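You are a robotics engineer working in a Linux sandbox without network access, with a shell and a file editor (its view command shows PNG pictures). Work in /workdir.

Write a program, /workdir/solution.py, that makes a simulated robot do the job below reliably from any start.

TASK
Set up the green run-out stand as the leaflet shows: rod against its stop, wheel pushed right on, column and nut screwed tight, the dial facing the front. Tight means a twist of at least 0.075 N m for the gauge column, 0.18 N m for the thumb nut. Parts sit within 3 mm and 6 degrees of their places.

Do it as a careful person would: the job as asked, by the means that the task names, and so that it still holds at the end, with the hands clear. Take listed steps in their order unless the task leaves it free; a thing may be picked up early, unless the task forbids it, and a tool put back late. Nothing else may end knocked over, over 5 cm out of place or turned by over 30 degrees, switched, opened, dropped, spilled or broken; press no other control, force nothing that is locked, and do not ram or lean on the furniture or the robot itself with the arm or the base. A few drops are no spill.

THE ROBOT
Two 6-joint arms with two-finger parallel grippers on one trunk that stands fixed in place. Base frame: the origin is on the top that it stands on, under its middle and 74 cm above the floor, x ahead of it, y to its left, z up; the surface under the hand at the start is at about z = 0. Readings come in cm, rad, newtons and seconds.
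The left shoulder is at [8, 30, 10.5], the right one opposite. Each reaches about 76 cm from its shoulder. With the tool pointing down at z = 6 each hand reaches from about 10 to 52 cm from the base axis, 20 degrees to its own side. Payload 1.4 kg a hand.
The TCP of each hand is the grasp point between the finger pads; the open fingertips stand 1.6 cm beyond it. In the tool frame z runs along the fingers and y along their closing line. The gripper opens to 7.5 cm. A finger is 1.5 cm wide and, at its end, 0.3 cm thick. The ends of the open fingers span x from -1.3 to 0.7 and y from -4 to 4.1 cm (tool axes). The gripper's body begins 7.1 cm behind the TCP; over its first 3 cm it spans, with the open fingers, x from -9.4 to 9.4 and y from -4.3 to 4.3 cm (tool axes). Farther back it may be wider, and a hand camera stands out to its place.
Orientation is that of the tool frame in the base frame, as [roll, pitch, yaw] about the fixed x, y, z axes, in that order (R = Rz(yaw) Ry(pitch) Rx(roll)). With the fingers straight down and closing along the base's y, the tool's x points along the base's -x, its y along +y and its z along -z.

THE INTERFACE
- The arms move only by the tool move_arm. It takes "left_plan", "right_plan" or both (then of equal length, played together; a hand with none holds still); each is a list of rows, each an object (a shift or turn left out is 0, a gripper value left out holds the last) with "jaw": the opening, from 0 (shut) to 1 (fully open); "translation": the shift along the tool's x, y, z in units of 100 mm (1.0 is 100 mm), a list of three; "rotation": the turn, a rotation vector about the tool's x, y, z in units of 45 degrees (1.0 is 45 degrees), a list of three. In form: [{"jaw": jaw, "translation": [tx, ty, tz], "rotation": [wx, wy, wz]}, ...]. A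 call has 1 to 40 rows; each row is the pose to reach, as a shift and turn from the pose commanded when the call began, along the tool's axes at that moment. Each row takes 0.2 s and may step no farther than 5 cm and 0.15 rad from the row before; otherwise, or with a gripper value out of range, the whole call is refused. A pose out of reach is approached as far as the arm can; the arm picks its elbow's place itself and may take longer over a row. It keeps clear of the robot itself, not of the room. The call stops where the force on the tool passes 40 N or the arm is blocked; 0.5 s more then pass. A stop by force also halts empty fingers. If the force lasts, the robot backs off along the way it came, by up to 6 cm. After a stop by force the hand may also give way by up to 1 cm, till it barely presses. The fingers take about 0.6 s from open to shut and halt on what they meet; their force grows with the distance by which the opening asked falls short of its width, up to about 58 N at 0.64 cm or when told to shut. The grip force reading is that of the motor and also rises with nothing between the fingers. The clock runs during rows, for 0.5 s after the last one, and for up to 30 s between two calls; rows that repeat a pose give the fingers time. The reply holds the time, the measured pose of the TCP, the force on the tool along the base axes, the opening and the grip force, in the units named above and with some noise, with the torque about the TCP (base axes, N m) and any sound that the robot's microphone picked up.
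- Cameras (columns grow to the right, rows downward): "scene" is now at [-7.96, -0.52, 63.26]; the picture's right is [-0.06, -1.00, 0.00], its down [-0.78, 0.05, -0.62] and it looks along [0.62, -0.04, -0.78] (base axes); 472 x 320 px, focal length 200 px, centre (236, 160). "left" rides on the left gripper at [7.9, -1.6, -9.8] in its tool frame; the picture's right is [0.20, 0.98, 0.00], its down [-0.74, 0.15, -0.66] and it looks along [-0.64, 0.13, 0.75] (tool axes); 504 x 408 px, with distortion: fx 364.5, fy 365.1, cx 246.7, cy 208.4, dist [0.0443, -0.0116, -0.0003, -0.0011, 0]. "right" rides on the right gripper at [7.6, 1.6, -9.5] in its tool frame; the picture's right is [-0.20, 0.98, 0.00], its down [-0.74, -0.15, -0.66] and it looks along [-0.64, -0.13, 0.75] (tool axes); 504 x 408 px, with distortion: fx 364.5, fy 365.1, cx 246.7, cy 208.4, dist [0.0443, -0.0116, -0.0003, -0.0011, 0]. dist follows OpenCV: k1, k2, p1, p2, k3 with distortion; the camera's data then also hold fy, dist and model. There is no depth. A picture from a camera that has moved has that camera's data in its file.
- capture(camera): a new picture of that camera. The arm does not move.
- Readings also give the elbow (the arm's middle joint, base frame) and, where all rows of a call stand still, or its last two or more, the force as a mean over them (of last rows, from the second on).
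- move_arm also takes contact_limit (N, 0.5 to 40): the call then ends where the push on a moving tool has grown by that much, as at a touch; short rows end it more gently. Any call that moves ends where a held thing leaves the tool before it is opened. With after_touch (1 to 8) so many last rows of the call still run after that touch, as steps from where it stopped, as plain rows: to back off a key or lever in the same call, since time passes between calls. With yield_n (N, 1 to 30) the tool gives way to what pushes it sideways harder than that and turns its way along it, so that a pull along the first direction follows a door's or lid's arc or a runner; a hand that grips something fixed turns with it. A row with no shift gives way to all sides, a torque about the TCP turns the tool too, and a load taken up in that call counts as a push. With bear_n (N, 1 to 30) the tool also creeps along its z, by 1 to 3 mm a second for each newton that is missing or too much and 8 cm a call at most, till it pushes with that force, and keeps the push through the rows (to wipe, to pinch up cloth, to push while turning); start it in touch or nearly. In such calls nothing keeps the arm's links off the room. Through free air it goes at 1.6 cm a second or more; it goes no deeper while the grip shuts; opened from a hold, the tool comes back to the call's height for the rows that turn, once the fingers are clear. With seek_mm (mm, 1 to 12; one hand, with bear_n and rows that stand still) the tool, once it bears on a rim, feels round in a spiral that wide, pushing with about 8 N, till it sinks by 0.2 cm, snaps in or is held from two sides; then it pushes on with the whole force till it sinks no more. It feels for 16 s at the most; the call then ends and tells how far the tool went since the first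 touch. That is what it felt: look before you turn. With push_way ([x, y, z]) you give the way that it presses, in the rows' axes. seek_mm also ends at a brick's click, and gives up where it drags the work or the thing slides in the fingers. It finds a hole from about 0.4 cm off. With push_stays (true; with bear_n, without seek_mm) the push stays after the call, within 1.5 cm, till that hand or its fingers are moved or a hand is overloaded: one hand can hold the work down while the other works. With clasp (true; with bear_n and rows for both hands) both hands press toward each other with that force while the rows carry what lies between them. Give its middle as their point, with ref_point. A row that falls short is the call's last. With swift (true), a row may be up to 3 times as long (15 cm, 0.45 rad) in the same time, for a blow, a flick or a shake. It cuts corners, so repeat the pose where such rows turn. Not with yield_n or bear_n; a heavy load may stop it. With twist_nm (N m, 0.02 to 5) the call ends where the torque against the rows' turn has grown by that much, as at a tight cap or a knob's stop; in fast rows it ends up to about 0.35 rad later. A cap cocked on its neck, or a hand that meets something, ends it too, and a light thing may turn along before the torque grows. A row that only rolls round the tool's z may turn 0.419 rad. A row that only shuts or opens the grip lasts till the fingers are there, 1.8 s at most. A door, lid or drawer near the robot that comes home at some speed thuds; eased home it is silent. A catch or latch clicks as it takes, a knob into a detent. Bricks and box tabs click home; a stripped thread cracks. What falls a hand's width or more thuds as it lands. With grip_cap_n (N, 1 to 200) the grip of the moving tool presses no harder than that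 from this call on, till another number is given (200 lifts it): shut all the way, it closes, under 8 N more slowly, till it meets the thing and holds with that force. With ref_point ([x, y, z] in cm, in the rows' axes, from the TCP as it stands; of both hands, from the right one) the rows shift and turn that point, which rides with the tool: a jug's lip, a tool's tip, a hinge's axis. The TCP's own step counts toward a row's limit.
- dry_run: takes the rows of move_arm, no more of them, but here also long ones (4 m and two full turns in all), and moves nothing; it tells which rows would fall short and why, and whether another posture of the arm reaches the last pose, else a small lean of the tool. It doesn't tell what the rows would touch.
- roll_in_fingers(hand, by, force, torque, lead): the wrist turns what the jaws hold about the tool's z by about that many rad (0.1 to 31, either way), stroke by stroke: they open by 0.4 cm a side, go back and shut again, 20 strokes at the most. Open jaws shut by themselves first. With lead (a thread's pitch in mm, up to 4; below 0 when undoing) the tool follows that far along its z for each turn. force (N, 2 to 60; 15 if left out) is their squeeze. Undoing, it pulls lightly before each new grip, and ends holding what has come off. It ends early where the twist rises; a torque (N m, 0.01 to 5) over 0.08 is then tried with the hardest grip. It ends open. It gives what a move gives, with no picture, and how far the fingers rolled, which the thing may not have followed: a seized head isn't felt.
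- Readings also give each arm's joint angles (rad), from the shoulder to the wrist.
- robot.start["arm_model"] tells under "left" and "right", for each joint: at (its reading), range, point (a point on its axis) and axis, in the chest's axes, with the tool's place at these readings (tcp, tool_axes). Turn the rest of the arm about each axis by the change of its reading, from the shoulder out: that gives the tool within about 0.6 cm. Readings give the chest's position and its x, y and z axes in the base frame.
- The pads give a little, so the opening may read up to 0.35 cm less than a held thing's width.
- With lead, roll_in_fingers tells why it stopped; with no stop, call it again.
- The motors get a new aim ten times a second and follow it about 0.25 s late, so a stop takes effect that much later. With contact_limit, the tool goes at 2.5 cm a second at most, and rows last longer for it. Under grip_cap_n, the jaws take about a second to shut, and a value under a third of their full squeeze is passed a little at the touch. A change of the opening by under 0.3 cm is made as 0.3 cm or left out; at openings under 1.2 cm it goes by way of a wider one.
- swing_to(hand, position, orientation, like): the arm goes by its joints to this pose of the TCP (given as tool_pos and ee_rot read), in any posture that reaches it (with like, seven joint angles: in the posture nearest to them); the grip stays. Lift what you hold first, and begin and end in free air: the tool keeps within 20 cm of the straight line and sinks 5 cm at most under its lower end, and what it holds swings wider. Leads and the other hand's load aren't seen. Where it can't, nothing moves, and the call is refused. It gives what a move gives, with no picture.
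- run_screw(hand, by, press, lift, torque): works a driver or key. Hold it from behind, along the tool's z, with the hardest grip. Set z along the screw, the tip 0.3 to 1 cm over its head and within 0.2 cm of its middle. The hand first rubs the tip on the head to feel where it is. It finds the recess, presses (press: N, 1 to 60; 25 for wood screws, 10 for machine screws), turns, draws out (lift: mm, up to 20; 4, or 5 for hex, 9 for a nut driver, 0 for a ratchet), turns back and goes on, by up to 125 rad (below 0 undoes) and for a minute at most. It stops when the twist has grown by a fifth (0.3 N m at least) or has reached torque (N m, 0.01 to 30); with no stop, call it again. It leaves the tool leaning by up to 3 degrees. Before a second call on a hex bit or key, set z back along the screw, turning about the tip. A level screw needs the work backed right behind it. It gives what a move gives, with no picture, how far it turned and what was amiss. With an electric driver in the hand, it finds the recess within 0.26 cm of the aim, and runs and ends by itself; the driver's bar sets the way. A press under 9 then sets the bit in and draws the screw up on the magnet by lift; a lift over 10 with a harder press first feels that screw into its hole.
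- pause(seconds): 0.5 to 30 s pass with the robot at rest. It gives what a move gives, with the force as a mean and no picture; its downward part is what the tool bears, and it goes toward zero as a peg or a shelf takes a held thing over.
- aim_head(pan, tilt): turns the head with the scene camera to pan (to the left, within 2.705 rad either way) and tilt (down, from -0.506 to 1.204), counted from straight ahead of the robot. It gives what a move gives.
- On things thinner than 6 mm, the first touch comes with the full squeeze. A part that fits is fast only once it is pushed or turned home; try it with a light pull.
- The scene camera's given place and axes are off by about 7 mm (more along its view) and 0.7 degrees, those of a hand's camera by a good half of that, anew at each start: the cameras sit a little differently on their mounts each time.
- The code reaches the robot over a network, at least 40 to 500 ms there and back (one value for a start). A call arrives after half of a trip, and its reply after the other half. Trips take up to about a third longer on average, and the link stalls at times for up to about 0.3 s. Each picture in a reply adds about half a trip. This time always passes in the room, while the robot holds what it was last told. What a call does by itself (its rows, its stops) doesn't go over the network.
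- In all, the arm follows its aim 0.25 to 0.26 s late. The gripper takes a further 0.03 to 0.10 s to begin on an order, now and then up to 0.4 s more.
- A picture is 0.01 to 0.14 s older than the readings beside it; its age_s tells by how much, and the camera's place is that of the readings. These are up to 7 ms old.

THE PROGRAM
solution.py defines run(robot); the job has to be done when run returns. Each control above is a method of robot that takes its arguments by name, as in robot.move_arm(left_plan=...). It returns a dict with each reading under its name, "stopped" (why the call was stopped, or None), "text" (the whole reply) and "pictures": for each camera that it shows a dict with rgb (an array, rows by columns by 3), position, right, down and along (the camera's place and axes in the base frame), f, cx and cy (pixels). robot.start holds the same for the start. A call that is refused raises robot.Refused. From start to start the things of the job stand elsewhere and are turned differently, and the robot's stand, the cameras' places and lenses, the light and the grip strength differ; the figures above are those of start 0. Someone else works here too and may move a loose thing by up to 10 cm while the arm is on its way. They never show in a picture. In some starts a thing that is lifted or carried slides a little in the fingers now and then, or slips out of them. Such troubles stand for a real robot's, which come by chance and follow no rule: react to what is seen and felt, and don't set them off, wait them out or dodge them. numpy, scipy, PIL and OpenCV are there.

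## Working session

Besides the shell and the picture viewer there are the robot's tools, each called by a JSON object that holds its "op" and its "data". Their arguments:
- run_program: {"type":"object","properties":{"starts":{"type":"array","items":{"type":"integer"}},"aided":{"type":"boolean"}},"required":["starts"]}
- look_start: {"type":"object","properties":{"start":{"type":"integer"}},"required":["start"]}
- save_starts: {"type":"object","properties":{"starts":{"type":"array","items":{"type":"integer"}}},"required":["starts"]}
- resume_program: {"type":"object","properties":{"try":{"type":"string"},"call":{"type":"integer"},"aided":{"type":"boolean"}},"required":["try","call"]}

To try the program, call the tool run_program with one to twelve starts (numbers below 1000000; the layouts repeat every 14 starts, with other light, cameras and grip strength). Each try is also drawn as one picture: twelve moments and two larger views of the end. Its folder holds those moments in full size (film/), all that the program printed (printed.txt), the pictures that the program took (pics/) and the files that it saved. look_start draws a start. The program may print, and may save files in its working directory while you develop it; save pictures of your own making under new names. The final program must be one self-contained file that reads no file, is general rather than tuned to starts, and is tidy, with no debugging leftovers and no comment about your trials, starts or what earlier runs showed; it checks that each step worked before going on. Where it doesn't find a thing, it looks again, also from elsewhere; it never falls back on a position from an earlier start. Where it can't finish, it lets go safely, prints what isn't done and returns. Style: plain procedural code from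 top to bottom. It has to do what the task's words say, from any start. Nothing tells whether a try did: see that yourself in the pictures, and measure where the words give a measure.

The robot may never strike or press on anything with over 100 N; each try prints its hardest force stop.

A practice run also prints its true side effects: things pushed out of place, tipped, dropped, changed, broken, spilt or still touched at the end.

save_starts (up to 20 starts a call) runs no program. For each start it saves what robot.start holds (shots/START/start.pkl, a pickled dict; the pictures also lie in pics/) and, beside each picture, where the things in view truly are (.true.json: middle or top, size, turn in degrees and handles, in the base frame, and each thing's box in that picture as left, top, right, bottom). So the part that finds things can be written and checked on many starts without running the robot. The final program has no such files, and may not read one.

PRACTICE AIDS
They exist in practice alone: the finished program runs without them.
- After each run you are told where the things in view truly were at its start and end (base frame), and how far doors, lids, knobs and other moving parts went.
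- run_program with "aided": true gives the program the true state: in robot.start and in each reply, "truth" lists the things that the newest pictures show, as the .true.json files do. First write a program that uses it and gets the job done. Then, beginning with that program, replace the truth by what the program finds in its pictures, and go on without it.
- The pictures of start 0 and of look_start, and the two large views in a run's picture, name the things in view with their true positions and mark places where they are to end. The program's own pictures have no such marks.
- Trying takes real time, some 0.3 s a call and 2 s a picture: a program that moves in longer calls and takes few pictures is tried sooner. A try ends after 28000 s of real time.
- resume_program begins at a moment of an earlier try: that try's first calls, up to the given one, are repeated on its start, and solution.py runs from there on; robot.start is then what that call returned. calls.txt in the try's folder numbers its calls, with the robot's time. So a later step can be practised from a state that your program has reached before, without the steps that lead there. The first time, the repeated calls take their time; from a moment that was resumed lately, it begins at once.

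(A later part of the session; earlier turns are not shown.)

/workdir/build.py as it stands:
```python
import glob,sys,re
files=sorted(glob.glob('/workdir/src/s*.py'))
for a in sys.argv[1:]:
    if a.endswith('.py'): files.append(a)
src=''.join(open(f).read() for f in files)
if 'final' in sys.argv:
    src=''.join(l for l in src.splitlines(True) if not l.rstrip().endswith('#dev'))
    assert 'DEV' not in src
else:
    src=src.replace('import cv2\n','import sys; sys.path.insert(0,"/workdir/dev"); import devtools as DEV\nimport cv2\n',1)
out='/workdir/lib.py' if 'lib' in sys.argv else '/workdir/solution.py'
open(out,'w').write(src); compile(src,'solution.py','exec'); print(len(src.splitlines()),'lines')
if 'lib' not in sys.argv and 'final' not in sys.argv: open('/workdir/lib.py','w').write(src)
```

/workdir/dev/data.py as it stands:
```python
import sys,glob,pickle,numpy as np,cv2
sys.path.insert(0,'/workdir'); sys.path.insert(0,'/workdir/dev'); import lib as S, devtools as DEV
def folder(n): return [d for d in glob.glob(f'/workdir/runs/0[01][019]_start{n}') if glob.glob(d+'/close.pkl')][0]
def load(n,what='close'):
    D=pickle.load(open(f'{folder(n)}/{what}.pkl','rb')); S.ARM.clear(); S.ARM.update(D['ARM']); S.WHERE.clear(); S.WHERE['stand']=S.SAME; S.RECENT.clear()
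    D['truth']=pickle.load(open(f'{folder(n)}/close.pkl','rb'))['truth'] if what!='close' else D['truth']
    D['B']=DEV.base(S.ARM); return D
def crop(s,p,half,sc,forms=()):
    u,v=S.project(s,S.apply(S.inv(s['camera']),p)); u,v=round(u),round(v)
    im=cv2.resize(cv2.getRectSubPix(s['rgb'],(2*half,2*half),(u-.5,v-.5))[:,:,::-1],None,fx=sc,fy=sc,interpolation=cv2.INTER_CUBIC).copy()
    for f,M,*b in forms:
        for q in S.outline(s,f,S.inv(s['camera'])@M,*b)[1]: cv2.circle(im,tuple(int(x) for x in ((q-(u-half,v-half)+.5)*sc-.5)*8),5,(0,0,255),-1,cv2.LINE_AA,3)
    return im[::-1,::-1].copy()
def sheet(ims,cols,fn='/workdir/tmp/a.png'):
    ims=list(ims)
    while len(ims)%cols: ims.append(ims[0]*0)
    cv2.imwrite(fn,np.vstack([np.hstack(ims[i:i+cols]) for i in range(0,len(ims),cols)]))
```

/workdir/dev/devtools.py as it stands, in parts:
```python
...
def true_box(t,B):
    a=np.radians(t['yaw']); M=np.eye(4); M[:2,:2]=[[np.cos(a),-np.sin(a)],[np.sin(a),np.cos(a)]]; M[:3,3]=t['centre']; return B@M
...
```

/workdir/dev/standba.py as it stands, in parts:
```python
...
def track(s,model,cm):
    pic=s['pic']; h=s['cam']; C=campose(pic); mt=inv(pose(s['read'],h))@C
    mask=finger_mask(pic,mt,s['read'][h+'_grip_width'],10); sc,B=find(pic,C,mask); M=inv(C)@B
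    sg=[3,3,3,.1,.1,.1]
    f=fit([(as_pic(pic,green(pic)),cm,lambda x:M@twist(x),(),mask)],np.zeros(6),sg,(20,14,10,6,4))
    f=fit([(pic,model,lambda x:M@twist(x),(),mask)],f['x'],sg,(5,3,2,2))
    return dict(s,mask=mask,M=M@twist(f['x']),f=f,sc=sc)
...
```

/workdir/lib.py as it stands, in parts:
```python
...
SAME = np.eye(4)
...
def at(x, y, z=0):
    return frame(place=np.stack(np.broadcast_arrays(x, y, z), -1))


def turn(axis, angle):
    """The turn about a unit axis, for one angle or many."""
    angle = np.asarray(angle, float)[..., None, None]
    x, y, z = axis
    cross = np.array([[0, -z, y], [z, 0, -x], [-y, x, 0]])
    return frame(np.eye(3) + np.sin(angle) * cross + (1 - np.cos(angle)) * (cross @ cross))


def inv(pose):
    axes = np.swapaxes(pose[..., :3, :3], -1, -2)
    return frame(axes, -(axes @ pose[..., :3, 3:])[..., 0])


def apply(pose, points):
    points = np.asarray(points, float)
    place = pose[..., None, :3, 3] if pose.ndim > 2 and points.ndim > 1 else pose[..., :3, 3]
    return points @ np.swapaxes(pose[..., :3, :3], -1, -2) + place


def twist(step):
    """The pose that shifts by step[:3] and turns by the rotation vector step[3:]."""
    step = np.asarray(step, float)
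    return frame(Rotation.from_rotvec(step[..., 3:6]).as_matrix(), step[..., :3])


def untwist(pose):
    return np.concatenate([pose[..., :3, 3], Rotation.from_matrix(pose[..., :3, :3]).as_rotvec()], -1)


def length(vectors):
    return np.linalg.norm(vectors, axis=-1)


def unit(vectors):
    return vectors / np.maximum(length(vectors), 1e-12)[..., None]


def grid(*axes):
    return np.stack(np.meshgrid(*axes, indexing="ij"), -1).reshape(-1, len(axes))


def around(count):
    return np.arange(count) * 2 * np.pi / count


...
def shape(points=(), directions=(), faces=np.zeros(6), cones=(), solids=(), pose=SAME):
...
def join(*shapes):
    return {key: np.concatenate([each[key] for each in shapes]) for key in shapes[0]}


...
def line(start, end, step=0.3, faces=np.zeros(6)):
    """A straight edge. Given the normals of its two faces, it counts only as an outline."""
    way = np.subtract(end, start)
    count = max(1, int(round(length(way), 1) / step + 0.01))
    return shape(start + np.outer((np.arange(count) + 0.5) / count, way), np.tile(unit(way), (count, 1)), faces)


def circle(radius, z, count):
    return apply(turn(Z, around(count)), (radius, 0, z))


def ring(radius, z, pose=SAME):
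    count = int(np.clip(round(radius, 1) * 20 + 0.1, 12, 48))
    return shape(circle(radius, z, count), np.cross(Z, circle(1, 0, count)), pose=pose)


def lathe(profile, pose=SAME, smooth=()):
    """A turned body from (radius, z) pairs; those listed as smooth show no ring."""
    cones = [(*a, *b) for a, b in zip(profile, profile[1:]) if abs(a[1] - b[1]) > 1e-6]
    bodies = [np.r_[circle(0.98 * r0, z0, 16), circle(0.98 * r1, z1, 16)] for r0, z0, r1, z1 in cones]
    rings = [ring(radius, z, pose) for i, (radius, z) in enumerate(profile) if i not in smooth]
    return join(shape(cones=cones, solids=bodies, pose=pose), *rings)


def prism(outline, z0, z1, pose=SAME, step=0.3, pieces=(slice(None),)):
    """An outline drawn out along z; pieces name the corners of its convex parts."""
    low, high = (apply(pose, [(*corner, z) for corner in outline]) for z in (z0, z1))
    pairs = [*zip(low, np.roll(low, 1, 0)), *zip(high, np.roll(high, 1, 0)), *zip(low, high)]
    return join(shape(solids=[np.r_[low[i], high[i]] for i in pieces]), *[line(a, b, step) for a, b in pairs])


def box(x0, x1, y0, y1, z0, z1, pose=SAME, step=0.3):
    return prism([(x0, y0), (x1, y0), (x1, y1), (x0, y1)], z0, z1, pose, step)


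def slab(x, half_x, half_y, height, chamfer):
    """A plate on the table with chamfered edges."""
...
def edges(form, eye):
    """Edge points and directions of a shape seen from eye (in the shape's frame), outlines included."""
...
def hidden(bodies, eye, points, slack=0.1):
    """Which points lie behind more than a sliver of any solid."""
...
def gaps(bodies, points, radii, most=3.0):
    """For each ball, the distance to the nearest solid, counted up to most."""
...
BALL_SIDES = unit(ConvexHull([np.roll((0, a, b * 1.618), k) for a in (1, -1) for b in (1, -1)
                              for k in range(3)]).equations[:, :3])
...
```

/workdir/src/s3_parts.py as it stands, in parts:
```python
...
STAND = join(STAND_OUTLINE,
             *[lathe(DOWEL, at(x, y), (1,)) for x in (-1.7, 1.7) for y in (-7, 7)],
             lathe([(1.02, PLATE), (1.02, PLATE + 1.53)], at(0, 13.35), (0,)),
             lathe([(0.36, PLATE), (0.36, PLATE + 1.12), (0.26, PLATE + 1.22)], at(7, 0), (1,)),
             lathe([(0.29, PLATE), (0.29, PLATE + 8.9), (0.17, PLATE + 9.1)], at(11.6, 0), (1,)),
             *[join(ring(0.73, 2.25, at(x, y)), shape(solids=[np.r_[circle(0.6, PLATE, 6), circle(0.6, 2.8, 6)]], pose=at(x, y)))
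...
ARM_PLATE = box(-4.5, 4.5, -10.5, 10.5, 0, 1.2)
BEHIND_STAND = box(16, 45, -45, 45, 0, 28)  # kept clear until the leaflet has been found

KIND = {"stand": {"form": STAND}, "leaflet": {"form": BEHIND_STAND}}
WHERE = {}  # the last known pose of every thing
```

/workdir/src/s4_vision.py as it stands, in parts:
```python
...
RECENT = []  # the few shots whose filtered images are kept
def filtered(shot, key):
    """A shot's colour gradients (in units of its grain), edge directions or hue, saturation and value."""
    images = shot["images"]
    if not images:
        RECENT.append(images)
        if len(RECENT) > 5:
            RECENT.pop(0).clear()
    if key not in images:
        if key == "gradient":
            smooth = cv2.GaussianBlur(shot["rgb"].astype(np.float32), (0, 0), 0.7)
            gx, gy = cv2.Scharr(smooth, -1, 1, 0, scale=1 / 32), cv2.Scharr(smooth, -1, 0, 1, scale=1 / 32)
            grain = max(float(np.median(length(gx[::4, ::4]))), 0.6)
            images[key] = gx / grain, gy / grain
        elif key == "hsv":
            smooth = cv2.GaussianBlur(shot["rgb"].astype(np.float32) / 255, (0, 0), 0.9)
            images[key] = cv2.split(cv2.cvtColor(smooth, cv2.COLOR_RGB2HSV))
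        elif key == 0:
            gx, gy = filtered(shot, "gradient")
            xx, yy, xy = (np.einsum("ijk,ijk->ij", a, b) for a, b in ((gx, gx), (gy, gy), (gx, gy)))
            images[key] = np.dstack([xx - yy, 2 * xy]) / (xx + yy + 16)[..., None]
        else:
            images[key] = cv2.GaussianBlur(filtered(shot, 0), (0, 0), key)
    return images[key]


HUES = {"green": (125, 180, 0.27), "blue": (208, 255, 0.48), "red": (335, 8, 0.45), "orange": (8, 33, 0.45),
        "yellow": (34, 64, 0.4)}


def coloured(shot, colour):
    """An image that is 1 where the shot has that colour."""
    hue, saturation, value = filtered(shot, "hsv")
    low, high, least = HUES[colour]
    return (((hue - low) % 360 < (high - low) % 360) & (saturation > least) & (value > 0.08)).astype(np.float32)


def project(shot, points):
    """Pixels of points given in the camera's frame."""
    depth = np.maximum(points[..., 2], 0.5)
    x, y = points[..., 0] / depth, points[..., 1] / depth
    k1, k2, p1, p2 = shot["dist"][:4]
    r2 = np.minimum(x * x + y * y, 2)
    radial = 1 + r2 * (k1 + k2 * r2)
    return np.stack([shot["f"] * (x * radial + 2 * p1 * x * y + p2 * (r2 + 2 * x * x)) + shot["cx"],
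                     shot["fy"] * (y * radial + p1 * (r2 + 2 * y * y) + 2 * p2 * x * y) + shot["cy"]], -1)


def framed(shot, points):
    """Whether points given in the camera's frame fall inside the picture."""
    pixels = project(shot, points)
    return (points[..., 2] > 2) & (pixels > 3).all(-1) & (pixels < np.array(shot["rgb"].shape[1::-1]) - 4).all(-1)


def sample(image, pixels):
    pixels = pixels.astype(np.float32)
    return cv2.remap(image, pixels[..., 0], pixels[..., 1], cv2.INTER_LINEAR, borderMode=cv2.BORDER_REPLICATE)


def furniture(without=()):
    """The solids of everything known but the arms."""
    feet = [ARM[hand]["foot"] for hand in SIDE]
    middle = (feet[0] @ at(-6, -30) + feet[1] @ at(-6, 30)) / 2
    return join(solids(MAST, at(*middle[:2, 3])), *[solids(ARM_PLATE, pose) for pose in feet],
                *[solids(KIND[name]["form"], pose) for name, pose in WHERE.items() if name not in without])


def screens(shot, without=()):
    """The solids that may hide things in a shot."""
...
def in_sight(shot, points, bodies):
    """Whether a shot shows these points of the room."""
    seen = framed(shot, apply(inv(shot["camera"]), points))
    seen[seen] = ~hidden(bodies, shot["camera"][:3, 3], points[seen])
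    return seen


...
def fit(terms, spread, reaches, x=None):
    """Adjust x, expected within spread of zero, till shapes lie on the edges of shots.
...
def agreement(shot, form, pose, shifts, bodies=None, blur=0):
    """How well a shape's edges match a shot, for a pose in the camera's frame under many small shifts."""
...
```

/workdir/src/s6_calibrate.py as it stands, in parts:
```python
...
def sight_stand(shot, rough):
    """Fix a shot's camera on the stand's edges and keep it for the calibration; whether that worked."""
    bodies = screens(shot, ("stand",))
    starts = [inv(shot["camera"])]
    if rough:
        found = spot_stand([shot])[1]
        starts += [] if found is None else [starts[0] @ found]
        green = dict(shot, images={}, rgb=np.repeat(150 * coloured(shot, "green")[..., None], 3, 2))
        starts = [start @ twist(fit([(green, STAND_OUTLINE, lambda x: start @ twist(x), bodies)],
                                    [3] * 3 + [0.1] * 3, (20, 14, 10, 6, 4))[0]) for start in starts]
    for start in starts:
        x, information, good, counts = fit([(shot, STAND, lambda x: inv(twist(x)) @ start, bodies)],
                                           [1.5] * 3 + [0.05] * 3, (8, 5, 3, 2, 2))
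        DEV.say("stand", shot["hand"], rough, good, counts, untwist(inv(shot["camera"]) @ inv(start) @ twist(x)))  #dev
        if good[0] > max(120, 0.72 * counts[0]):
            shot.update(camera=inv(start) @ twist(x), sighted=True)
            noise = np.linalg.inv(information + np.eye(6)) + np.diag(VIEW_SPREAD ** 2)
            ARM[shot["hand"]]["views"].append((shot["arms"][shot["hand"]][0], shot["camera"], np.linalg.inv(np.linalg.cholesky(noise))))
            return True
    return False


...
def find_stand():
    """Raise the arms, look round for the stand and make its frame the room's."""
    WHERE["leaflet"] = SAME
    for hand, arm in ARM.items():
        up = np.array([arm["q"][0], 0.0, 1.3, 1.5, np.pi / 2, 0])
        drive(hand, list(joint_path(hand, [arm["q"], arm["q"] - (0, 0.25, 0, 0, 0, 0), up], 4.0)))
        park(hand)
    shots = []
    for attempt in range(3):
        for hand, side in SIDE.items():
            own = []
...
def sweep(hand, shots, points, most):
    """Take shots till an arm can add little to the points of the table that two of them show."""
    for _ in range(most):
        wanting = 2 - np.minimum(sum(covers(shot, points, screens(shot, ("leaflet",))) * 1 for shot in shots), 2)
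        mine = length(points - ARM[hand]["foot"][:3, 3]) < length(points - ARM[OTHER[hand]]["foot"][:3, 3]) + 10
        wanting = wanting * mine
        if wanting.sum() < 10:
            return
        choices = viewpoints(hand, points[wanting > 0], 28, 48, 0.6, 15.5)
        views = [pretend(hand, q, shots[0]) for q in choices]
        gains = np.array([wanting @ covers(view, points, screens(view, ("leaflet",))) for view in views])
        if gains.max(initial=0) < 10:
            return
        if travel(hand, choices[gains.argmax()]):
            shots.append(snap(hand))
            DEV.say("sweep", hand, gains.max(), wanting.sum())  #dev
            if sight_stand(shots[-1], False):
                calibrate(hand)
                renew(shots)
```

View /workdir/tmp/a.png

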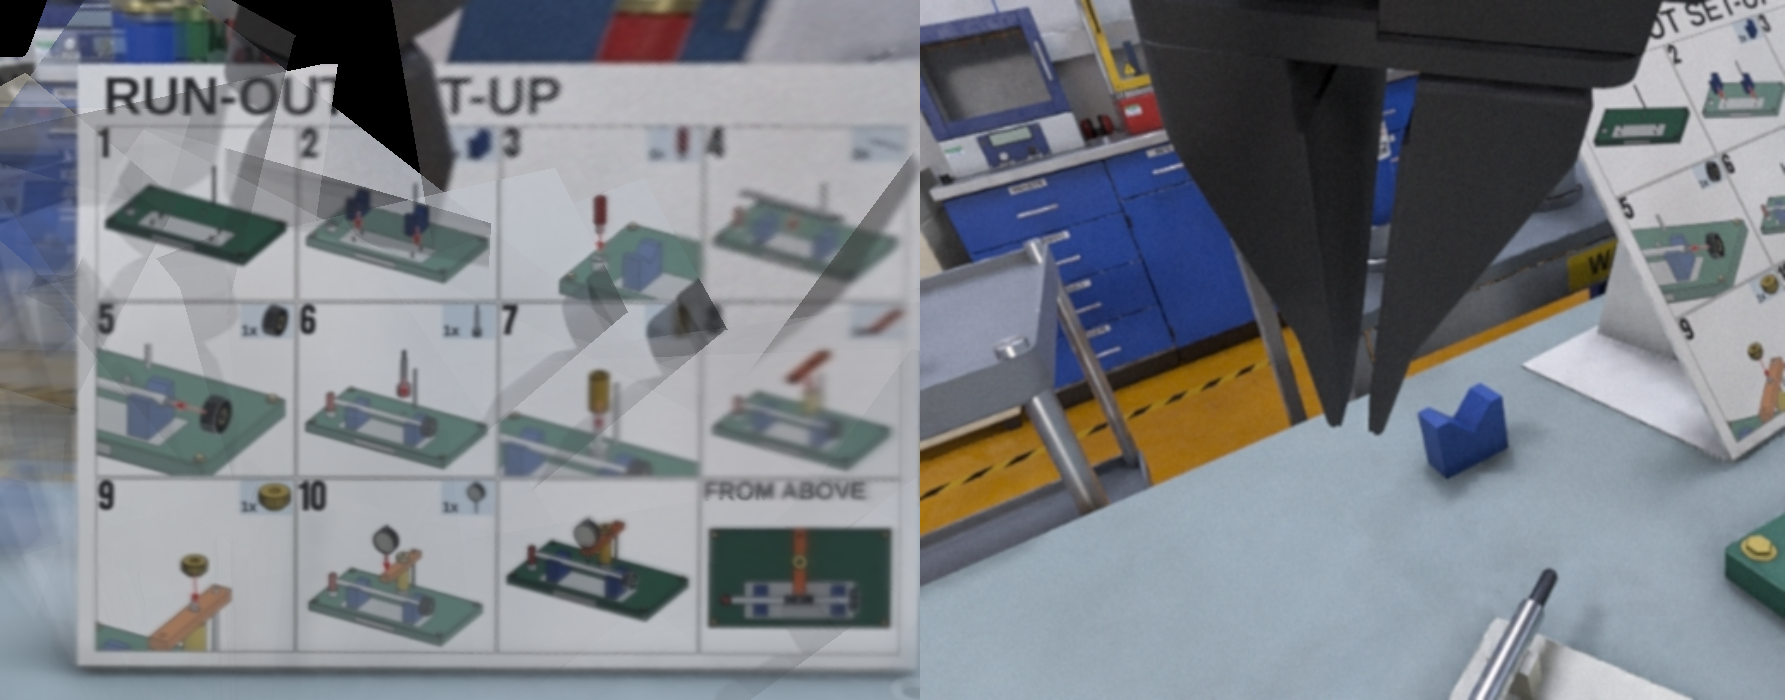

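```bash
cd /workdir && export OMP_NUM_THREADS=1 OPENBLAS_NUM_THREADS=1 && python - <<'E'
s=open('src/s3_parts.py').read()
s=s[:s.index('BEHIND_STAND')]
s+='''BEHIND_STAND = box(16, 45, -45, 45, 0, 28)  # kept clear until the leaflet has been found
UPRIGHT = turn(X, np.pi / 2)  # stands a drawing in x and y up into x and z
FLIP = turn(X, np.pi)


def vee(half, height, mouth, apex, thick, pose=SAME, foot=0.0):
    corners = [(half, foot), (half, height), (mouth, height), (0, apex), (-mouth, height), (-half, height), (-half, foot)]
    return prism(corners, -thick / 2, thick / 2, pose @ UPRIGHT, pieces=([0, 1, 2, 3, 6], [0, 3, 4, 5, 6]))


def frame_lines(y0, y1, v0, v1):
    """A rectangle on the leaflet's sloping face."""
    corners = apply(turn(Y, 0.524), [(0, y0, v0), (0, y1, v0), (0, y1, v1), (0, y0, v1)])
    return join(*[line(corners[i - 1], corners[i], 0.8) for i in range(4)])


def kind(form, colour, middle, skin, rests, step=0.3, twins=(), wobble=0.03):
    """What is known of a kind of thing.

    Its colour is strongest at middle. The skin lists a colour, points that have it and the way they face.
    Rests are the ways it can lie, step is how finely it is searched for, twins are poses that look alike,
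    and wobble is how far it may lean.
    """
    points = np.concatenate([edges(form, 100 * eye)[0] for eye in np.eye(3) + 0.01])
    hull = points[np.unique((points / 0.5).round(), axis=0, return_index=True)[1]]
    rests = [at(0, 0, -apply(rest, points)[:, 2].min()) @ rest for rest in rests]
    return {"form": form, "hull": hull, "colour": colour, "middle": np.array(middle, float), "skin": skin,
            "rests": rests, "step": step, "twins": twins, "wobble": wobble}


FACE = turn(Y, -np.pi / 2)  # from the dial's frame to one whose z leaves its face
VEE = kind(vee(2.8, 4.6, 1.9, 2.7, 2.6), "blue", (0, 0, 2),
           [("blue", grid([-2, -1, 1, 2], [-0.7, 0.7], [0.8, 2.4]), 0 * Z)],
           [SAME, UPRIGHT, turn(Y, np.pi / 2), FLIP])
KIND = {
    "stand": {"form": STAND},
    "unknown": {"form": BEHIND_STAND},
    "leaflet": kind(join(shape(solids=[[(x, y, z) for x, z in ((0.2, 0), (15.4, 26.3), (19.3, 0)) for y in (-21, 21)]]),
                         frame_lines(-21, 21, 0.3, 30.3), frame_lines(-19.7, -10.5, 2.2, 7.2),
                         frame_lines(-10.1, 10.1, 1.05, 27.3), frame_lines(-20.2, 20.2, 9.75, 18.55)),
                    "green", (2.35, -15.1, 4.07), [("green", apply(turn(Y, 0.524), grid([0], [-11.5, -13, -17, -18.5], [5.5, 6.5])), 0 * Z)],
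                    [SAME], step=0.6, wobble=0.005),
    "cradle": kind(join(slab(0, 6, 10, 1, 0.15), vee(2.5, 3.3, 1.95, 1.37, 2.2, at(-3.2, -4), 1),
                        *[vee(1.1, 3.2, 0.85, 2.35, 1, at(3.5, y), 1) for y in (-7, 7)]),
                   "pale", (0, 0, 1), [("pale", grid([-4, 0], [0, 4, 8], [1]), 0 * Z)], [SAME], step=0.7,
                   twins=[turn(Z, np.pi)], wobble=0.005),
    "board": kind(join(slab(0, 6.5, 4, 1, 0.15), lathe([(1.1, 1), (1.1, 2.6)], at(-4, 0)), ring(0.55, 2.6, at(-4, 0)),
                       lathe([(0.9, 1), (0.9, 5.6)], at(3, 0)), ring(0.45, 5.6, at(3, 0))),
                  "pale", (0, 0, 1), [("pale", grid([-5, 0, 5], [-2.7, 2.7], [1]), 0 * Z)], [SAME], step=0.5,
                  twins=[turn(Z, np.pi)], wobble=0.005),
    "vee": VEE,
    "second vee": VEE,
    "stop": kind(lathe([(0.45, 0), (0.45, 1.5), (0.8, 1.5), (0.8, 4.9), (0.62, 5.1)]), "red", (0, 0, 3.3),
                 [("red", grid([0], [0], [2, 2.6, 3.2, 3.8, 4.4]), 0 * Z)], [SAME, FLIP, UPRIGHT]),
    "rod": kind(lathe([(0.6, 0), (0.6, 21.5), (0.4, 21.5), (0.4, 23.7), (0.2, 24)], smooth=(3,)), "clutter", (0, 0, 12),
                [("black", grid([0], [0], [22, 22.5, 23, 23.5]), 0 * Z)], [UPRIGHT], step=0.4, twins=[at(0, 0, 24) @ FLIP]),
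    "wheel": kind(join(lathe([(2, -0.9), (2, 0.9)]), *[ring(radius, z) for radius in (0.47, 0.9) for z in (-0.9, 0.9)]),
                  "black", (0, 0, 0), [("black", circle(1.5, 0, 10), 0 * Z)], [UPRIGHT, SAME]),
    "column": kind(join(lathe([(1.3, 0), (1.3, 2), (0.6, 2), (0.6, 8), (0.4, 8.2), (0.4, 10.2)]), ring(0.42, 0)),
                   "clutter", (0, 0, 2), [], [SAME, turn(X, 1.68)], step=0.35),
    "sleeve": kind(join(lathe([(1.3, 0), (1.3, 5)]), ring(0.63, 0), ring(0.63, 5)), "yellow", (0, 0, 2.5),
                   [("yellow", np.r_[circle(0.9, 1, 5), circle(0.9, 4, 5)], 0 * Z)], [SAME, UPRIGHT]),
    "arm": kind(join(box(-8.2, 5.9, -1.1, 1.1, 0, 1.4), *[ring(radius, z, at(x, 0)) for z in (0, 1.4)
                                                          for x, radius in ((-7, 0.45), (0, 0.63), (4.6, 0.35))]),
                "orange", (-1.15, 0, 0.7), [("orange", grid([-7.8, -5, -3, 2, 3.5, 5.5], [-0.6, 0.6], [0.7]), 0 * Z)],
                [SAME, UPRIGHT], step=0.4, twins=[at(-2.3, 0) @ turn(Z, np.pi)]),
    "nut": kind(join(lathe([(1.4, 0), (1.4, 1.6)]), ring(0.45, 0), ring(0.45, 1.6)), "yellow", (0, 0, 0.8),
                [("yellow", circle(0.95, 0.8, 8), 0 * Z)], [SAME, UPRIGHT]),
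    "dial": kind(join(lathe([(2.5, -1), (2.5, 0.8), (2.6, 0.8), (2.6, 1)], FACE, (1, 2)), lathe([(0.3, 2.5), (0.3, 3.3)], smooth=(0,)),
                      lathe([(0.15, -7.6), (0.15, -5.9), (0.4, -5.9), (0.4, -3), (0.6, -3), (0.6, -2.5)], smooth=(0, 1, 3, 5))),
                 "black", (0, 0, 0), [("black", apply(FACE, circle(1.5, -1, 8)), X), ("not black", apply(FACE, circle(1.5, 1, 8)), -X)],
                 [FACE, inv(FACE), UPRIGHT], twins=np.r_[turn(X, around(48)), turn(X, around(48)) @ turn(Z, np.pi)], wobble=0.3),
}
WHERE = {}  # the last known pose of every thing
'''
open('src/s3_parts.py','w').write(s)
s=open('src/s6_calibrate.py').read()
s=s.replace('WHERE["leaflet"] = SAME','WHERE["unknown"] = SAME').replace('("leaflet",)','("unknown",)')
open('src/s6_calibrate.py','w').write(s)
s=open('src/s4_vision.py').read()
a=s.index('HUES = '); b=s.index('def project')
s=s[:a]+'''HUES = {"green": (125, 180, 0.27), "blue": (208, 255, 0.48), "red": (335, 8, 0.45), "orange": (8, 33, 0.45),
        "yellow": (34, 64, 0.4)}


def coloured(shot, colour):
    """An image that is 1 where the shot has that colour. Black and pale are measured against the table."""
    kept = shot.setdefault("colours", {})
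    if colour not in kept:
        hue, saturation, value = filtered(shot, "hsv")
        blueness = saturation * np.cos(np.radians(hue - 215))
        grey = ((saturation < 0.35) & (value > 0.6 * np.percentile(value[::4, ::4], 85)))[:260]
        bright, blue = (np.median(image[:260][grey]) if grey.any() else 0 for image in (value, blueness))
        masks = {name: ((hue - low) % 360 < (high - low) % 360) & (saturation > least) & (value > 0.08)
                 for name, (low, high, least) in HUES.items()}
        masks["black"] = (value < 0.55 * bright) & (saturation < 0.4)
        masks["not black"] = ~masks["black"]
        masks["pale"] = (value > 0.9 * bright) & (saturation < 0.3) & (value / max(bright, 0.1) + 3 * (blue - blueness) > 1.2)
        masks["clutter"] = cv2.dilate(length(filtered(shot, 0)), np.ones((7, 7))) > 0.65
        kept.update({name: np.packbits(mask, 1) for name, mask in masks.items()})
    return np.unpackbits(kept[colour], 1).astype(np.float32)


'''+s[b:]
s=s.replace("if len(RECENT) > 5:","if len(RECENT) > 7:")
open('src/s4_vision.py','w').write(s)
s=open('src/s6_calibrate.py').read()
s=s.replace('green = dict(shot, images={},','green = dict(shot, images={}, colours={},')
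open('src/s6_calibrate.py','w').write(s)
E
cat > src/s7_find.py <<'E'


# ---------------------------------------------------------------- finding things

def uncovered(shot, without):
    """A small image that is 1 where a shot looks at the table past the robot and all known things but some."""
    height, width = shot["rgb"].shape[:2]
    v, u = grid(np.arange(3, height, 6), np.arange(3, width, 6)).T
    ways = np.c_[(u - shot["cx"]) / shot["f"], (v - shot["cy"]) / shot["fy"], 1 + 0 * u] @ shot["camera"][:3, :3].T
    eye = shot["camera"][:3, 3]
    free = ~hidden(screens(shot, without), eye, eye + ways * (eye[2] / np.maximum(-ways[:, 2:], 0.2)))
    return cv2.erode(free.reshape(-1, len(range(3, width, 6))).astype(np.float32), np.ones((3, 3)))


def candidates(name, shots, near, reach):
    """The likeliest places, within reach of a place, of a thing's middle: where all views show its colour."""
    thing = KIND[name]
    xs, ys = (np.arange(max(centre - reach, -limit), min(centre + reach, limit), 0.6) for centre, limit in zip(near, (42, 60)))
    heights = np.unique([round(apply(rest, thing["middle"])[2] + base) for rest in thing["rests"] for base in (0, 2)])
    points = grid(heights, xs, ys)[:, [1, 2, 0]].reshape(-1, len(ys), 3).astype(np.float32)
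    flat = ("unknown", name) + (() if thing["colour"] in ("clutter", "pale", "green") else ("stand", "cradle", "board", "arm"))
    votes, voters = np.zeros((2,) + points.shape[:2], np.float32)
    for shot in shots:
        local = apply(inv(shot["camera"]).astype(np.float32), points)
        pixels = project(shot, local)
        weight = sample(uncovered(shot, flat), (pixels - 3) / 6) * framed(shot, local) * np.minimum(35 / length(local), 1) ** 3
        votes += weight * sample(coloured(shot, thing["colour"]), pixels)
        voters += weight
    heat = votes / (voters + 0.4) * (gaps(furniture((name, "unknown")), points, 0) > -0.3)
    heat = cv2.GaussianBlur(heat, (0, 0), 4 if thing["colour"] == "pale" else 1).reshape(len(heights), -1)
    points = points.reshape(len(heights), -1, 3)[heat.argmax(0), np.arange(heat.shape[1])]
    heat = heat.max(0)
    while heat.max() > 0.12:
        best = points[heat.argmax()]
        DEV.say("  candidate", name, best, heat.max())  #dev
        yield best
        heat = heat * (length((points - best)[:, :2]) > 6 * thing["step"])


def best_views(name, shots, points, most):
    """The few shots that show some points best and from different sides, each with the solids in its way."""
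    offers = []
    for shot in shots:
        way = shot["camera"][:3, 3] - points.mean(0)
        if framed(shot, apply(inv(shot["camera"]), points)).mean() > 0.3 and length(way) < 70:
            bodies = screens(shot, (name, "unknown"))
            offers.append([in_sight(shot, points, bodies).mean() ** 2 / (length(way) + 10), unit(way), shot, bodies])
    views = []
    while offers and len(views) < most:
        offers.sort(key=lambda offer: offer[0])
        worth, way, shot, bodies = offers.pop()
        if worth < 0.001:
            break
        views.append((shot, bodies))
        for offer in offers:
            offer[0] *= min(0.5 + length(offer[1] - way), 1)
    return views


def likeness(name, views, pose):
    """How well a thing at a pose explains some views, by its edges and by its colours."""
    thing, scores, counts, matches = KIND[name], [], [], []
    for shot, bodies in views:
        local = inv(shot["camera"]) @ pose
        score, count = agreement(shot, thing["form"], local, grid([-0.07, 0, 0.07], [-0.07, 0, 0.07], [0]), bodies)
        scores.append(score.max())
        counts.append(count)
        for colour, points, way in thing["skin"]:
            seen = in_sight(shot, apply(pose, points), bodies) & ((inv(local)[:3, 3] - points) @ way >= 0)
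            matches += list(sample(coloured(shot, colour), project(shot, apply(local, points))[None])[0, seen])
    edge = np.dot(scores, counts) / (sum(counts) + 0.15 * len(thing["form"]["points"]))
    return edge * min(1, 0.2 + (np.mean(matches) if matches else 0.6))


def refine(name, views, pose, reaches=(6, 4, 3, 2), shift=0.5):
    """Fit a resting thing's pose to some views."""
    thing = KIND[name]
    centre = at(*apply(pose, thing["hull"].mean(0)))

    def moved(x):
        return centre @ twist(x) @ inv(centre) @ pose

    terms = [(shot, thing["form"], lambda x, seen=inv(shot["camera"]): seen @ moved(x), bodies) for shot, bodies in views]
    return moved(fit(terms, [shift, shift, 0.25, thing["wobble"], thing["wobble"], 0.15], reaches)[0])


def guesses(name, views, place):
    """The poses of a thing with its middle near a place whose edges match best, lying in any of its ways."""
    thing, found = KIND[name], []
    step = thing["step"]
    raised = name not in ("leaflet", "cradle", "board") and gaps(furniture((name, "unknown")), place[None] * (1, 1, 0) + Z, 0)[0] < 2.5
    shifts = grid(np.arange(-4, 5) * step, np.arange(-4, 5) * step, [0, 1.1, 2.2] if raised else [0])
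    for rest in thing["rests"]:
        rest = at(*-apply(rest, thing["middle"])[:2]) @ rest
        radii = length(apply(rest, thing["hull"])[:, :2])
        if len(thing["form"]["cones"]) and abs(rest[2, 2]) > 0.99 and name != "board":
            yaws = [0]
        else:
            yaws = around(int(2 * np.pi * np.percentile(radii, 70) / (1.6 * step)))
        for yaw in yaws:
            pose = at(*place[:2]) @ turn(Z, yaw) @ rest
            if name == "leaflet" and np.cos(yaw) < 0.9:
                continue
            total, weight = 0, 0.15 * len(thing["form"]["points"])
            for shot, bodies in views:
                seen = inv(shot["camera"])
                score, count = agreement(shot, thing["form"], seen @ at(0, 0, shifts[:, 2].max()) @ pose,
                                         (shifts - shifts[:, 2].max() * Z) @ seen[:3, :3].T, bodies, round(5 * step))
                total, weight = total + score * count, weight + count
            found.append((total.max() / weight, at(*shifts[total.argmax()]) @ pose))
    return [pose for _, pose in sorted(found, key=lambda each: -each[0])[:4]]


def identify(name, shots, poses):
    """The best fit of a thing from some rough poses, and its likeness."""
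    thing = KIND[name]
    views = best_views(name, shots, apply(poses[0], thing["hull"][::len(thing["hull"]) // 40 + 1]), 5)
    poses = [refine(name, views, pose) for pose in poses]
    pose = max(poses, key=lambda pose: likeness(name, views, pose))
    for _ in range(2 if len(thing["twins"]) else 0):
        twins = sorted(pose @ np.array(thing["twins"]), key=lambda twin: -likeness(name, views, twin))[:2]
        pose = max([pose] + [refine(name, views, twin) for twin in twins], key=lambda pose: likeness(name, views, pose))
    return likeness(name, views, pose), pose


def detect(name, shots, near=(0, 0), reach=100, most=6):
    """The best match of a thing in some shots, and its likeness."""
    best = 0, None
    for _, place in zip(range(most), candidates(name, shots, near, reach)):
        views = best_views(name, shots, place + 1.5 * BALL_SIDES * (1, 1, 0.3) + 0.5 * Z, 4)
        if views:
            match = identify(name, shots, guesses(name, views, place))
            DEV.say("   match", match[0], untwist(match[1]))  #dev
            best = max(best, match, key=lambda each: each[0])
            if best[0] > 0.5:
                break
    return best
E
cat > dev/det.py <<'E'
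from data import *; import time
NAMES=['leaflet','cradle','board','vee','second vee','stop','wheel','rod','sleeve','arm','nut','dial','column']
def centre(name,M):
    h=S.KIND[name]['hull']; 
    if name=='leaflet': return S.apply(M,(9.65,0,13.3))
    return S.apply(M,(h.min(0)+h.max(0))/2 if name!='dial' else (0,0,0))
if __name__=='__main__':
  if '-v' not in sys.argv: DEV.say=lambda *a:None
  only=[a for a in sys.argv[1:] if a in NAMES]
  for n in [int(a) for a in sys.argv[1:] if a.isdigit()]:
    D=load(n,'survey'); out=[]
    if only: S.WHERE.update(pickle.load(open(f'/workdir/tmp/det{n}.pkl','rb')))
    for name in only or NAMES:
        S.WHERE.pop(name,0); t=time.process_time(); sc,M=S.detect(name,D['shots']); 
        if M is None: out.append(f'{name}:NONE'); continue
        c=centre(name,M); T=[DEV.true_box(D['truth'][k],D['B'])[:3,3] for k in (('vee','vee2') if 'vee' in name else (name,)) if k in D['truth']]
        e=min([S.length(c-t_) for t_ in T],default=-1); out.append(f"{name[:4]} {sc:.2f}/{e:.1f}{'!!' if e>3.5 else ''}/{time.process_time()-t:.0f}s")
        if e<3.5: S.WHERE[name]=M
    print(n,' '.join(out),flush=True); pickle.dump(dict(S.WHERE),open(f'/workdir/tmp/det{n}.pkl','wb'))
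E
python build.py lib && cd dev && (timeout 550 python det.py 0 13 & timeout 550 python det.py 8 3; wait)
```

```text
1167 lines
8 leaf 0.77/1.8/3s crad 0.35/1.2/11s boar 0.53/1.3/5s vee 0.72/0.5/6s seco 0.73/0.7/6s stop 0.80/1.6/2s whee 0.76/1.2/5s rod 0.38/59.9!!/21s slee 0.88/1.7/3s arm 0.87/1.4/5s nut 0.27/31.5!!/2s dial 0.54/0.5/8s colu 0.49/1.4/11s
0 leaf 0.77/3.2/3s crad 0.34/2.1/11s boar 0.49/3.1/12s vee 0.74/1.6/6s seco 0.74/0.6/6s stop 0.79/3.4/2s whee 0.68/2.0/6s rod 0.09/62.0!!/22s slee 0.86/2.8/2s arm 0.58/4.5!!/5s nut 0.24/38.5!!/2s dial 0.54/3.4/15s colu 0.29/2.0/11s
3 leaf 0.73/1.6/3s crad 0.38/1.2/16s boar 0.53/1.1/1s vee 0.69/1.3/6s seco 0.68/1.3/6s stop 0.73/1.6/2s whee 0.69/1.2/2s rod 0.15/36.7!!/21s slee 0.82/1.7/4s arm 0.50/1.7/5s nut 0.19/32.8!!/2s dial 0.59/3.5/7s colu 0.32/1.5/9s
13 leaf 0.75/2.5/3s crad 0.39/1.2/14s boar 0.54/2.0/2s vee 0.72/0.5/6s seco 0.73/2.0/6s stop 0.79/2.2/2s whee 0.72/1.2/2s rod 0.25/60.3!!/17s slee 0.88/2.5/1s arm 0.63/0.8/5s nut 0.22/47.1!!/1s dial 0.56/3.4/11s colu 0.29/63.7!!/8s
```

```bash
cd /workdir/dev && export OMP_NUM_THREADS=1 OPENBLAS_NUM_THREADS=1 && sed -i 's/e>3.5/e>5/; s/e<3.5/e<5/' det.py && python det.py 0 nut -v; cat > ../tmp/t.py <<'E'
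import sys; sys.path.insert(0,'/workdir/dev'); from data import *
ims=[]
for n,tag in ((0,'nut'),(8,'nut'),(0,'cradle'),(13,'column'),(11,'cradle'),(9,'board')):
    D=load(n); s=[s for s in D['shots'] if s['tag']==tag][0]
    for c in (None,'yellow','pale','black','clutter'):
        im=s['rgb'][:,:,::-1] if c is None else np.repeat(S.coloured(s,c)[...,None]*255,3,2).astype(np.uint8)
        ims.append(cv2.resize(im[::-1,::-1],None,fx=.45,fy=.45,interpolation=cv2.INTER_AREA))
sheet(ims,5)
E
python ../tmp/t.py
```

```text
[0 0s cpu2]   candidate nut [-35.4 -56.4   3. ] 0.837
[0 0s cpu2]    match 0.164 [-36.323 -57.726   1.312   0.197   2.12    2.128]
[0 0s cpu2]   candidate nut [-37.8 -28.2   1. ] 0.837
[0 0s cpu2]    match 0.236 [-36.817 -28.661   1.415   0.495   1.954   1.935]
[0 0s cpu2]   candidate nut [-35.4 -30.    3. ] 0.834
[0 0s cpu2]    match 0.125 [-35.763 -29.578   1.377   0.644  -1.832  -1.83 ]
[0 0s cpu2]   candidate nut [-38.4   9.    3. ] 0.833
[0 0s cpu2]    match 0.207 [-37.182   7.452   0.002   0.001   0.005   0.001]
[0 0s cpu2]   candidate nut [-38.4  13.8   3. ] 0.833
[0 0s cpu2]    match 0.181 [-37.655  12.897   1.388   1.373   0.902   0.904]
[0 0s cpu2]   candidate nut [-39.   10.8   3. ] 0.833
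[0 0s cpu2]    match 0.155 [-37.517   8.8     1.456   0.598  -1.874  -1.864]
0 nut 0.24/38.5!!/2s
```

View /workdir/tmp/a.png

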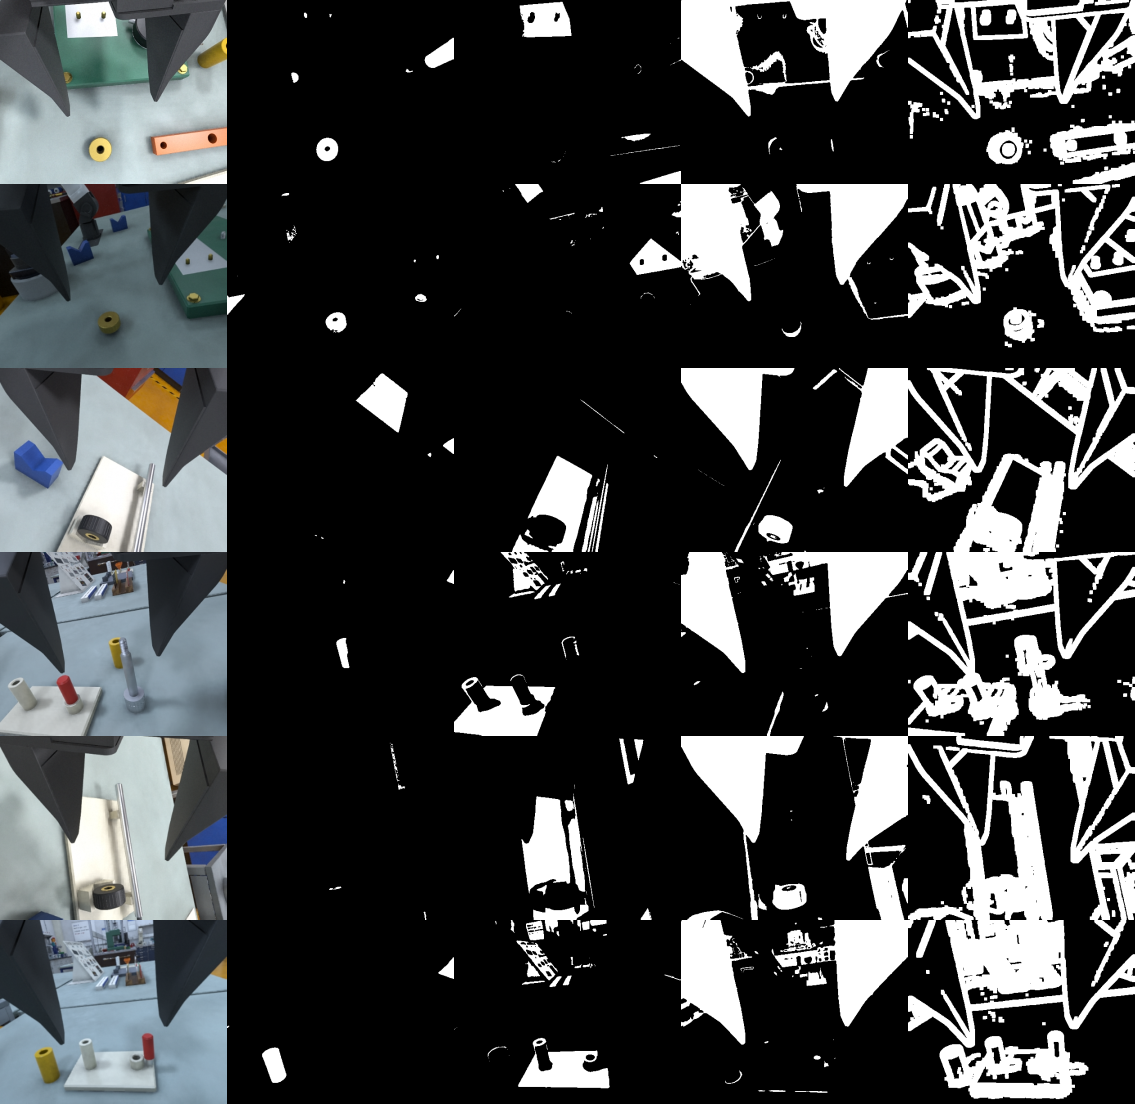

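```bash
cd /workdir && export OMP_NUM_THREADS=1 OPENBLAS_NUM_THREADS=1 && python - <<'E'
s=open('src/s7_find.py').read()
s=s.replace('''    heat = votes / (voters + 0.4) * (gaps(furniture((name, "unknown")), points, 0) > -0.3)
    heat = cv2.GaussianBlur(heat, (0, 0), 4 if thing["colour"] == "pale" else 1).reshape(len(heights), -1)
''','''    size = 4 if thing["colour"] == "pale" else 1
    surround = cv2.GaussianBlur(votes / (voters + 0.01), (0, 0), 8 * size) / (cv2.GaussianBlur(1.0 * (voters > 0), (0, 0), 8 * size) + 0.01)
    heat = votes / (voters + 0.4) * (gaps(furniture((name, "unknown")), points, 0) > -0.3)
    heat = (cv2.GaussianBlur(heat, (0, 0), size) * (1 - 1.8 * surround)).reshape(len(heights), -1)
''').replace("while heat.max() > 0.12","while heat.max() > 0.08")
s=s.replace('''def detect(name, shots, near=(0, 0), reach=100, most=6):
    """The best match of a thing in some shots, and its likeness."""
    best = 0, None
    for _, place in zip(range(most), candidates(name, shots, near, reach)):
''','''def track(name, shots, pose):
    """The best fit of a thing that should lie close to a pose, and its likeness."""
    thing, total = KIND[name], 0
    views = best_views(name, shots, apply(pose, thing["hull"][::len(thing["hull"]) // 40 + 1]), 5)
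    shifts = grid(np.arange(-1.2, 1.3, 0.15), np.arange(-1.2, 1.3, 0.15), [0])
    for shot, bodies in views:
        seen = inv(shot["camera"])
        total = total + np.multiply(*agreement(shot, thing["form"], seen @ pose, shifts @ seen[:3, :3].T, bodies, 2))
    pose = refine(name, views, at(*shifts[np.argmax(total)]) @ pose)
    return likeness(name, views, pose), pose


def detect(name, shots, near=(0, 0), reach=100, most=6):
    """The best match of a thing in some shots, and its likeness."""
    holder, seat = HOMES.get(name, (None, None))
    best = track(name, shots, WHERE[holder] @ seat) if holder in WHERE else (0, None)
    if best[0] > 0.4:
        return best
    for _, place in zip(range(most), candidates(name, shots, near, reach)):
''')
open('src/s7_find.py','w').write(s)
s=open('src/s3_parts.py').read()
s=s.replace('''"clutter", (0, 0, 12),''','''"black", (0, 0, 22.8),''')
s=s.replace('''WHERE = {}''','''HOMES = {"rod": ("cradle", at(3.5, 12, 3.2) @ UPRIGHT), "wheel": ("cradle", at(-3.2, -4, 4.2) @ UPRIGHT)}
WHERE = {}''')
open('src/s3_parts.py','w').write(s)
E
python build.py lib && cd dev && (timeout 570 python det.py 0 1 2 3 4 5 6 & timeout 570 python det.py 7 8 9 10 11 12 13; wait)
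```

```text
1185 lines
0 leaf 0.81/3.3/3s crad 0.33/2.1/13s boar 0.49/3.1/11s vee 0.74/0.6/6s seco 0.74/1.6/5s stop 0.79/3.4/2s whee 0.65/1.9/0s rod 0.76/2.4/0s slee 0.86/2.8/2s arm 0.58/4.5/4s nut 0.83/2.6/1s dial 0.56/3.4/6s colu 0.34/2.2/9s
7 leaf 0.67/2.0/3s crad 0.25/2.3/12s boar 0.44/1.3/8s vee 0.69/1.2/5s seco 0.69/1.9/5s stop 0.77/1.0/2s whee 0.75/1.9/0s rod 0.68/2.0/0s slee 0.85/1.0/3s arm 0.49/1.4/13s nut 0.78/1.2/1s dial 0.34/31.2!!/35s colu 0.26/1.3/9s
1 leaf 0.74/1.8/2s crad 0.31/1.5/12s boar 0.55/1.4/2s vee 0.75/0.6/5s seco 0.75/0.9/5s stop 0.82/1.3/2s whee 0.77/1.6/0s rod 0.50/1.9/0s slee 0.89/0.5/1s arm 0.55/1.6/11s nut 0.59/0.9/1s dial 0.60/3.5/6s colu 0.36/1.1/9s
8 leaf 0.77/1.9/3s crad 0.36/1.2/13s boar 0.53/1.3/4s vee 0.72/0.5/5s seco 0.73/0.7/5s stop 0.80/1.6/2s whee 0.70/1.2/0s rod 0.70/1.3/0s slee 0.88/1.7/3s arm 0.64/2.1/11s nut 0.81/1.0/1s dial 0.54/0.5/6s colu 0.25/39.2!!/8s
2 leaf 0.73/1.8/2s crad 0.34/1.8/13s boar 0.55/2.4/2s vee 0.70/1.7/5s seco 0.70/1.8/5s stop 0.81/2.0/2s whee 0.75/1.7/0s rod 0.78/1.7/0s slee 0.80/2.1/3s arm 0.55/2.6/12s nut 0.81/1.9/1s dial 0.51/1.8/12s colu 0.34/1.9/10s
3 leaf 0.73/1.6/3s crad 0.38/1.2/14s boar 0.53/1.1/1s vee 0.69/1.3/5s seco 0.68/1.3/5s stop 0.73/1.6/2s whee 0.69/1.2/0s rod 0.54/1.2/0s slee 0.82/1.7/3s arm 0.56/6.2!!/8s nut 0.80/1.6/1s dial 0.59/3.5/7s colu 0.32/1.7/9s
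9 leaf 0.74/1.8/3s crad 0.20/2.7/15s boar 0.50/1.3/9s vee 0.63/1.6/6s seco 0.73/1.3/6s stop 0.73/0.7/3s whee 0.74/1.6/0s rod 0.74/1.8/12s slee 0.86/1.3/3s arm 0.50/2.3/12s nut 0.61/0.5/2s dial 0.55/1.8/14s colu 0.19/52.7!!/13s
4 leaf 0.56/2.0/3s crad 0.40/0.7/14s boar 0.53/0.4/3s vee 0.67/0.9/7s seco 0.70/0.9/5s stop 0.76/0.8/2s whee 0.77/0.8/0s rod 0.62/0.9/0s slee 0.82/1.0/3s arm 0.63/1.9/2s nut 0.83/0.9/1s dial 0.52/2.5/9s colu 0.25/42.8!!/11s
10 leaf 0.53/1.8/3s crad 0.37/3.4/14s boar 0.34/1.3/9s vee 0.65/1.2/6s seco 0.69/2.6/6s stop 0.76/1.3/2s whee 0.74/3.1/0s rod 0.64/3.5/0s slee 0.82/0.4/3s arm 0.84/1.3/13s nut 0.75/0.7/1s dial 0.51/3.1/7s colu 0.44/0.5/10s
5 leaf 0.79/0.4/3s crad 0.49/0.3/14s boar 0.53/0.5/3s vee 0.78/0.2/6s seco 0.71/0.3/6s stop 0.74/0.2/2s whee 0.84/0.5/0s rod 0.58/0.4/0s slee 0.86/0.3/2s arm 0.59/1.7/13s nut 0.84/0.2/1s dial 0.53/1.7/3s colu 0.24/48.3!!/11s
11 leaf 0.75/3.0/3s crad 0.36/2.4/14s boar 0.51/3.3/3s vee 0.67/0.5/6s seco 0.70/1.6/6s stop 0.69/2.7/2s whee 0.84/2.0/0s rod 0.70/2.4/0s slee 0.83/3.2/3s arm 0.29/3.3/11s nut 0.86/1.3/1s dial 0.53/4.6/7s colu 0.48/1.9/8s
6 leaf 0.69/0.5/3s crad 0.43/0.3/12s boar 0.43/1.4/8s vee 0.71/0.4/6s seco 0.72/0.2/5s stop 0.76/0.9/2s whee 0.70/0.3/0s rod 0.74/0.4/0s slee 0.88/0.8/2s arm 0.52/2.2/8s nut 0.82/0.8/1s dial 0.41/2.5/36s colu 0.46/0.7/10s
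12 leaf 0.70/0.7/2s crad 0.32/0.9/13s boar 0.51/1.1/2s vee 0.78/0.3/6s seco 0.78/0.4/6s stop 0.78/0.8/2s whee 0.79/0.5/0s rod 0.65/40.3!!/25s slee 0.90/0.6/2s arm 0.65/0.7/8s nut 0.81/0.7/1s dial 0.52/1.4/10s colu 0.26/71.1!!/9s
13 leaf 0.76/2.5/2s crad 0.39/1.2/13s boar 0.54/2.0/2s vee 0.63/0.5/6s seco 0.74/2.0/6s stop 0.79/2.2/2s whee 0.69/1.2/0s rod 0.75/1.3/0s slee 0.88/2.5/2s arm 0.63/0.8/5s nut 0.79/2.0/1s dial 0.58/3.3/5s colu 0.25/41.1!!/11s
```

```bash
cd /workdir && export OMP_NUM_THREADS=1 OPENBLAS_NUM_THREADS=1 && cat > tmp/ov.py <<'E'
import sys; sys.path.insert(0,'/workdir/dev'); from data import *
# ov.py half scale cols name:start:idx,...
half,sc,cols=int(sys.argv[1]),float(sys.argv[2]),int(sys.argv[3]); ims=[]
for a in sys.argv[4:]:
    name,n,ix=a.split(':'); D=load(int(n)); S.WHERE.update(pickle.load(open(f'/workdir/tmp/det{n}.pkl','rb'))); L=[s for s in D['shots'] if s['tag']==name]
    k=name
    if name=='vee': k=min(('vee','second vee'),key=lambda k:S.length(S.WHERE[k][:3,3]-DEV.true_box(D['truth']['vee'],D['B'])[:3,3]))
    l,M=S.identify(k,L,[S.WHERE[k]]); h=S.KIND[k]['hull']
    for i in map(int,ix.split(',')):
        if i<len(L):
            ims.append(crop(L[i],S.apply(M,(h.min(0)+h.max(0))/2),half,sc,[(S.KIND[k]['form'],M,S.screens(L[i],(k,)))])); cv2.putText(ims[-1],f'{n}:{i} {l:.2f}',(3,14),0,.5,(0,0,255))
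sheet(ims,cols)
E
python tmp/ov.py 125 2 3 cradle:3:0,1 board:3:0 column:1:0 dial:3:0 arm:2:0
```

```text
(no output)
```

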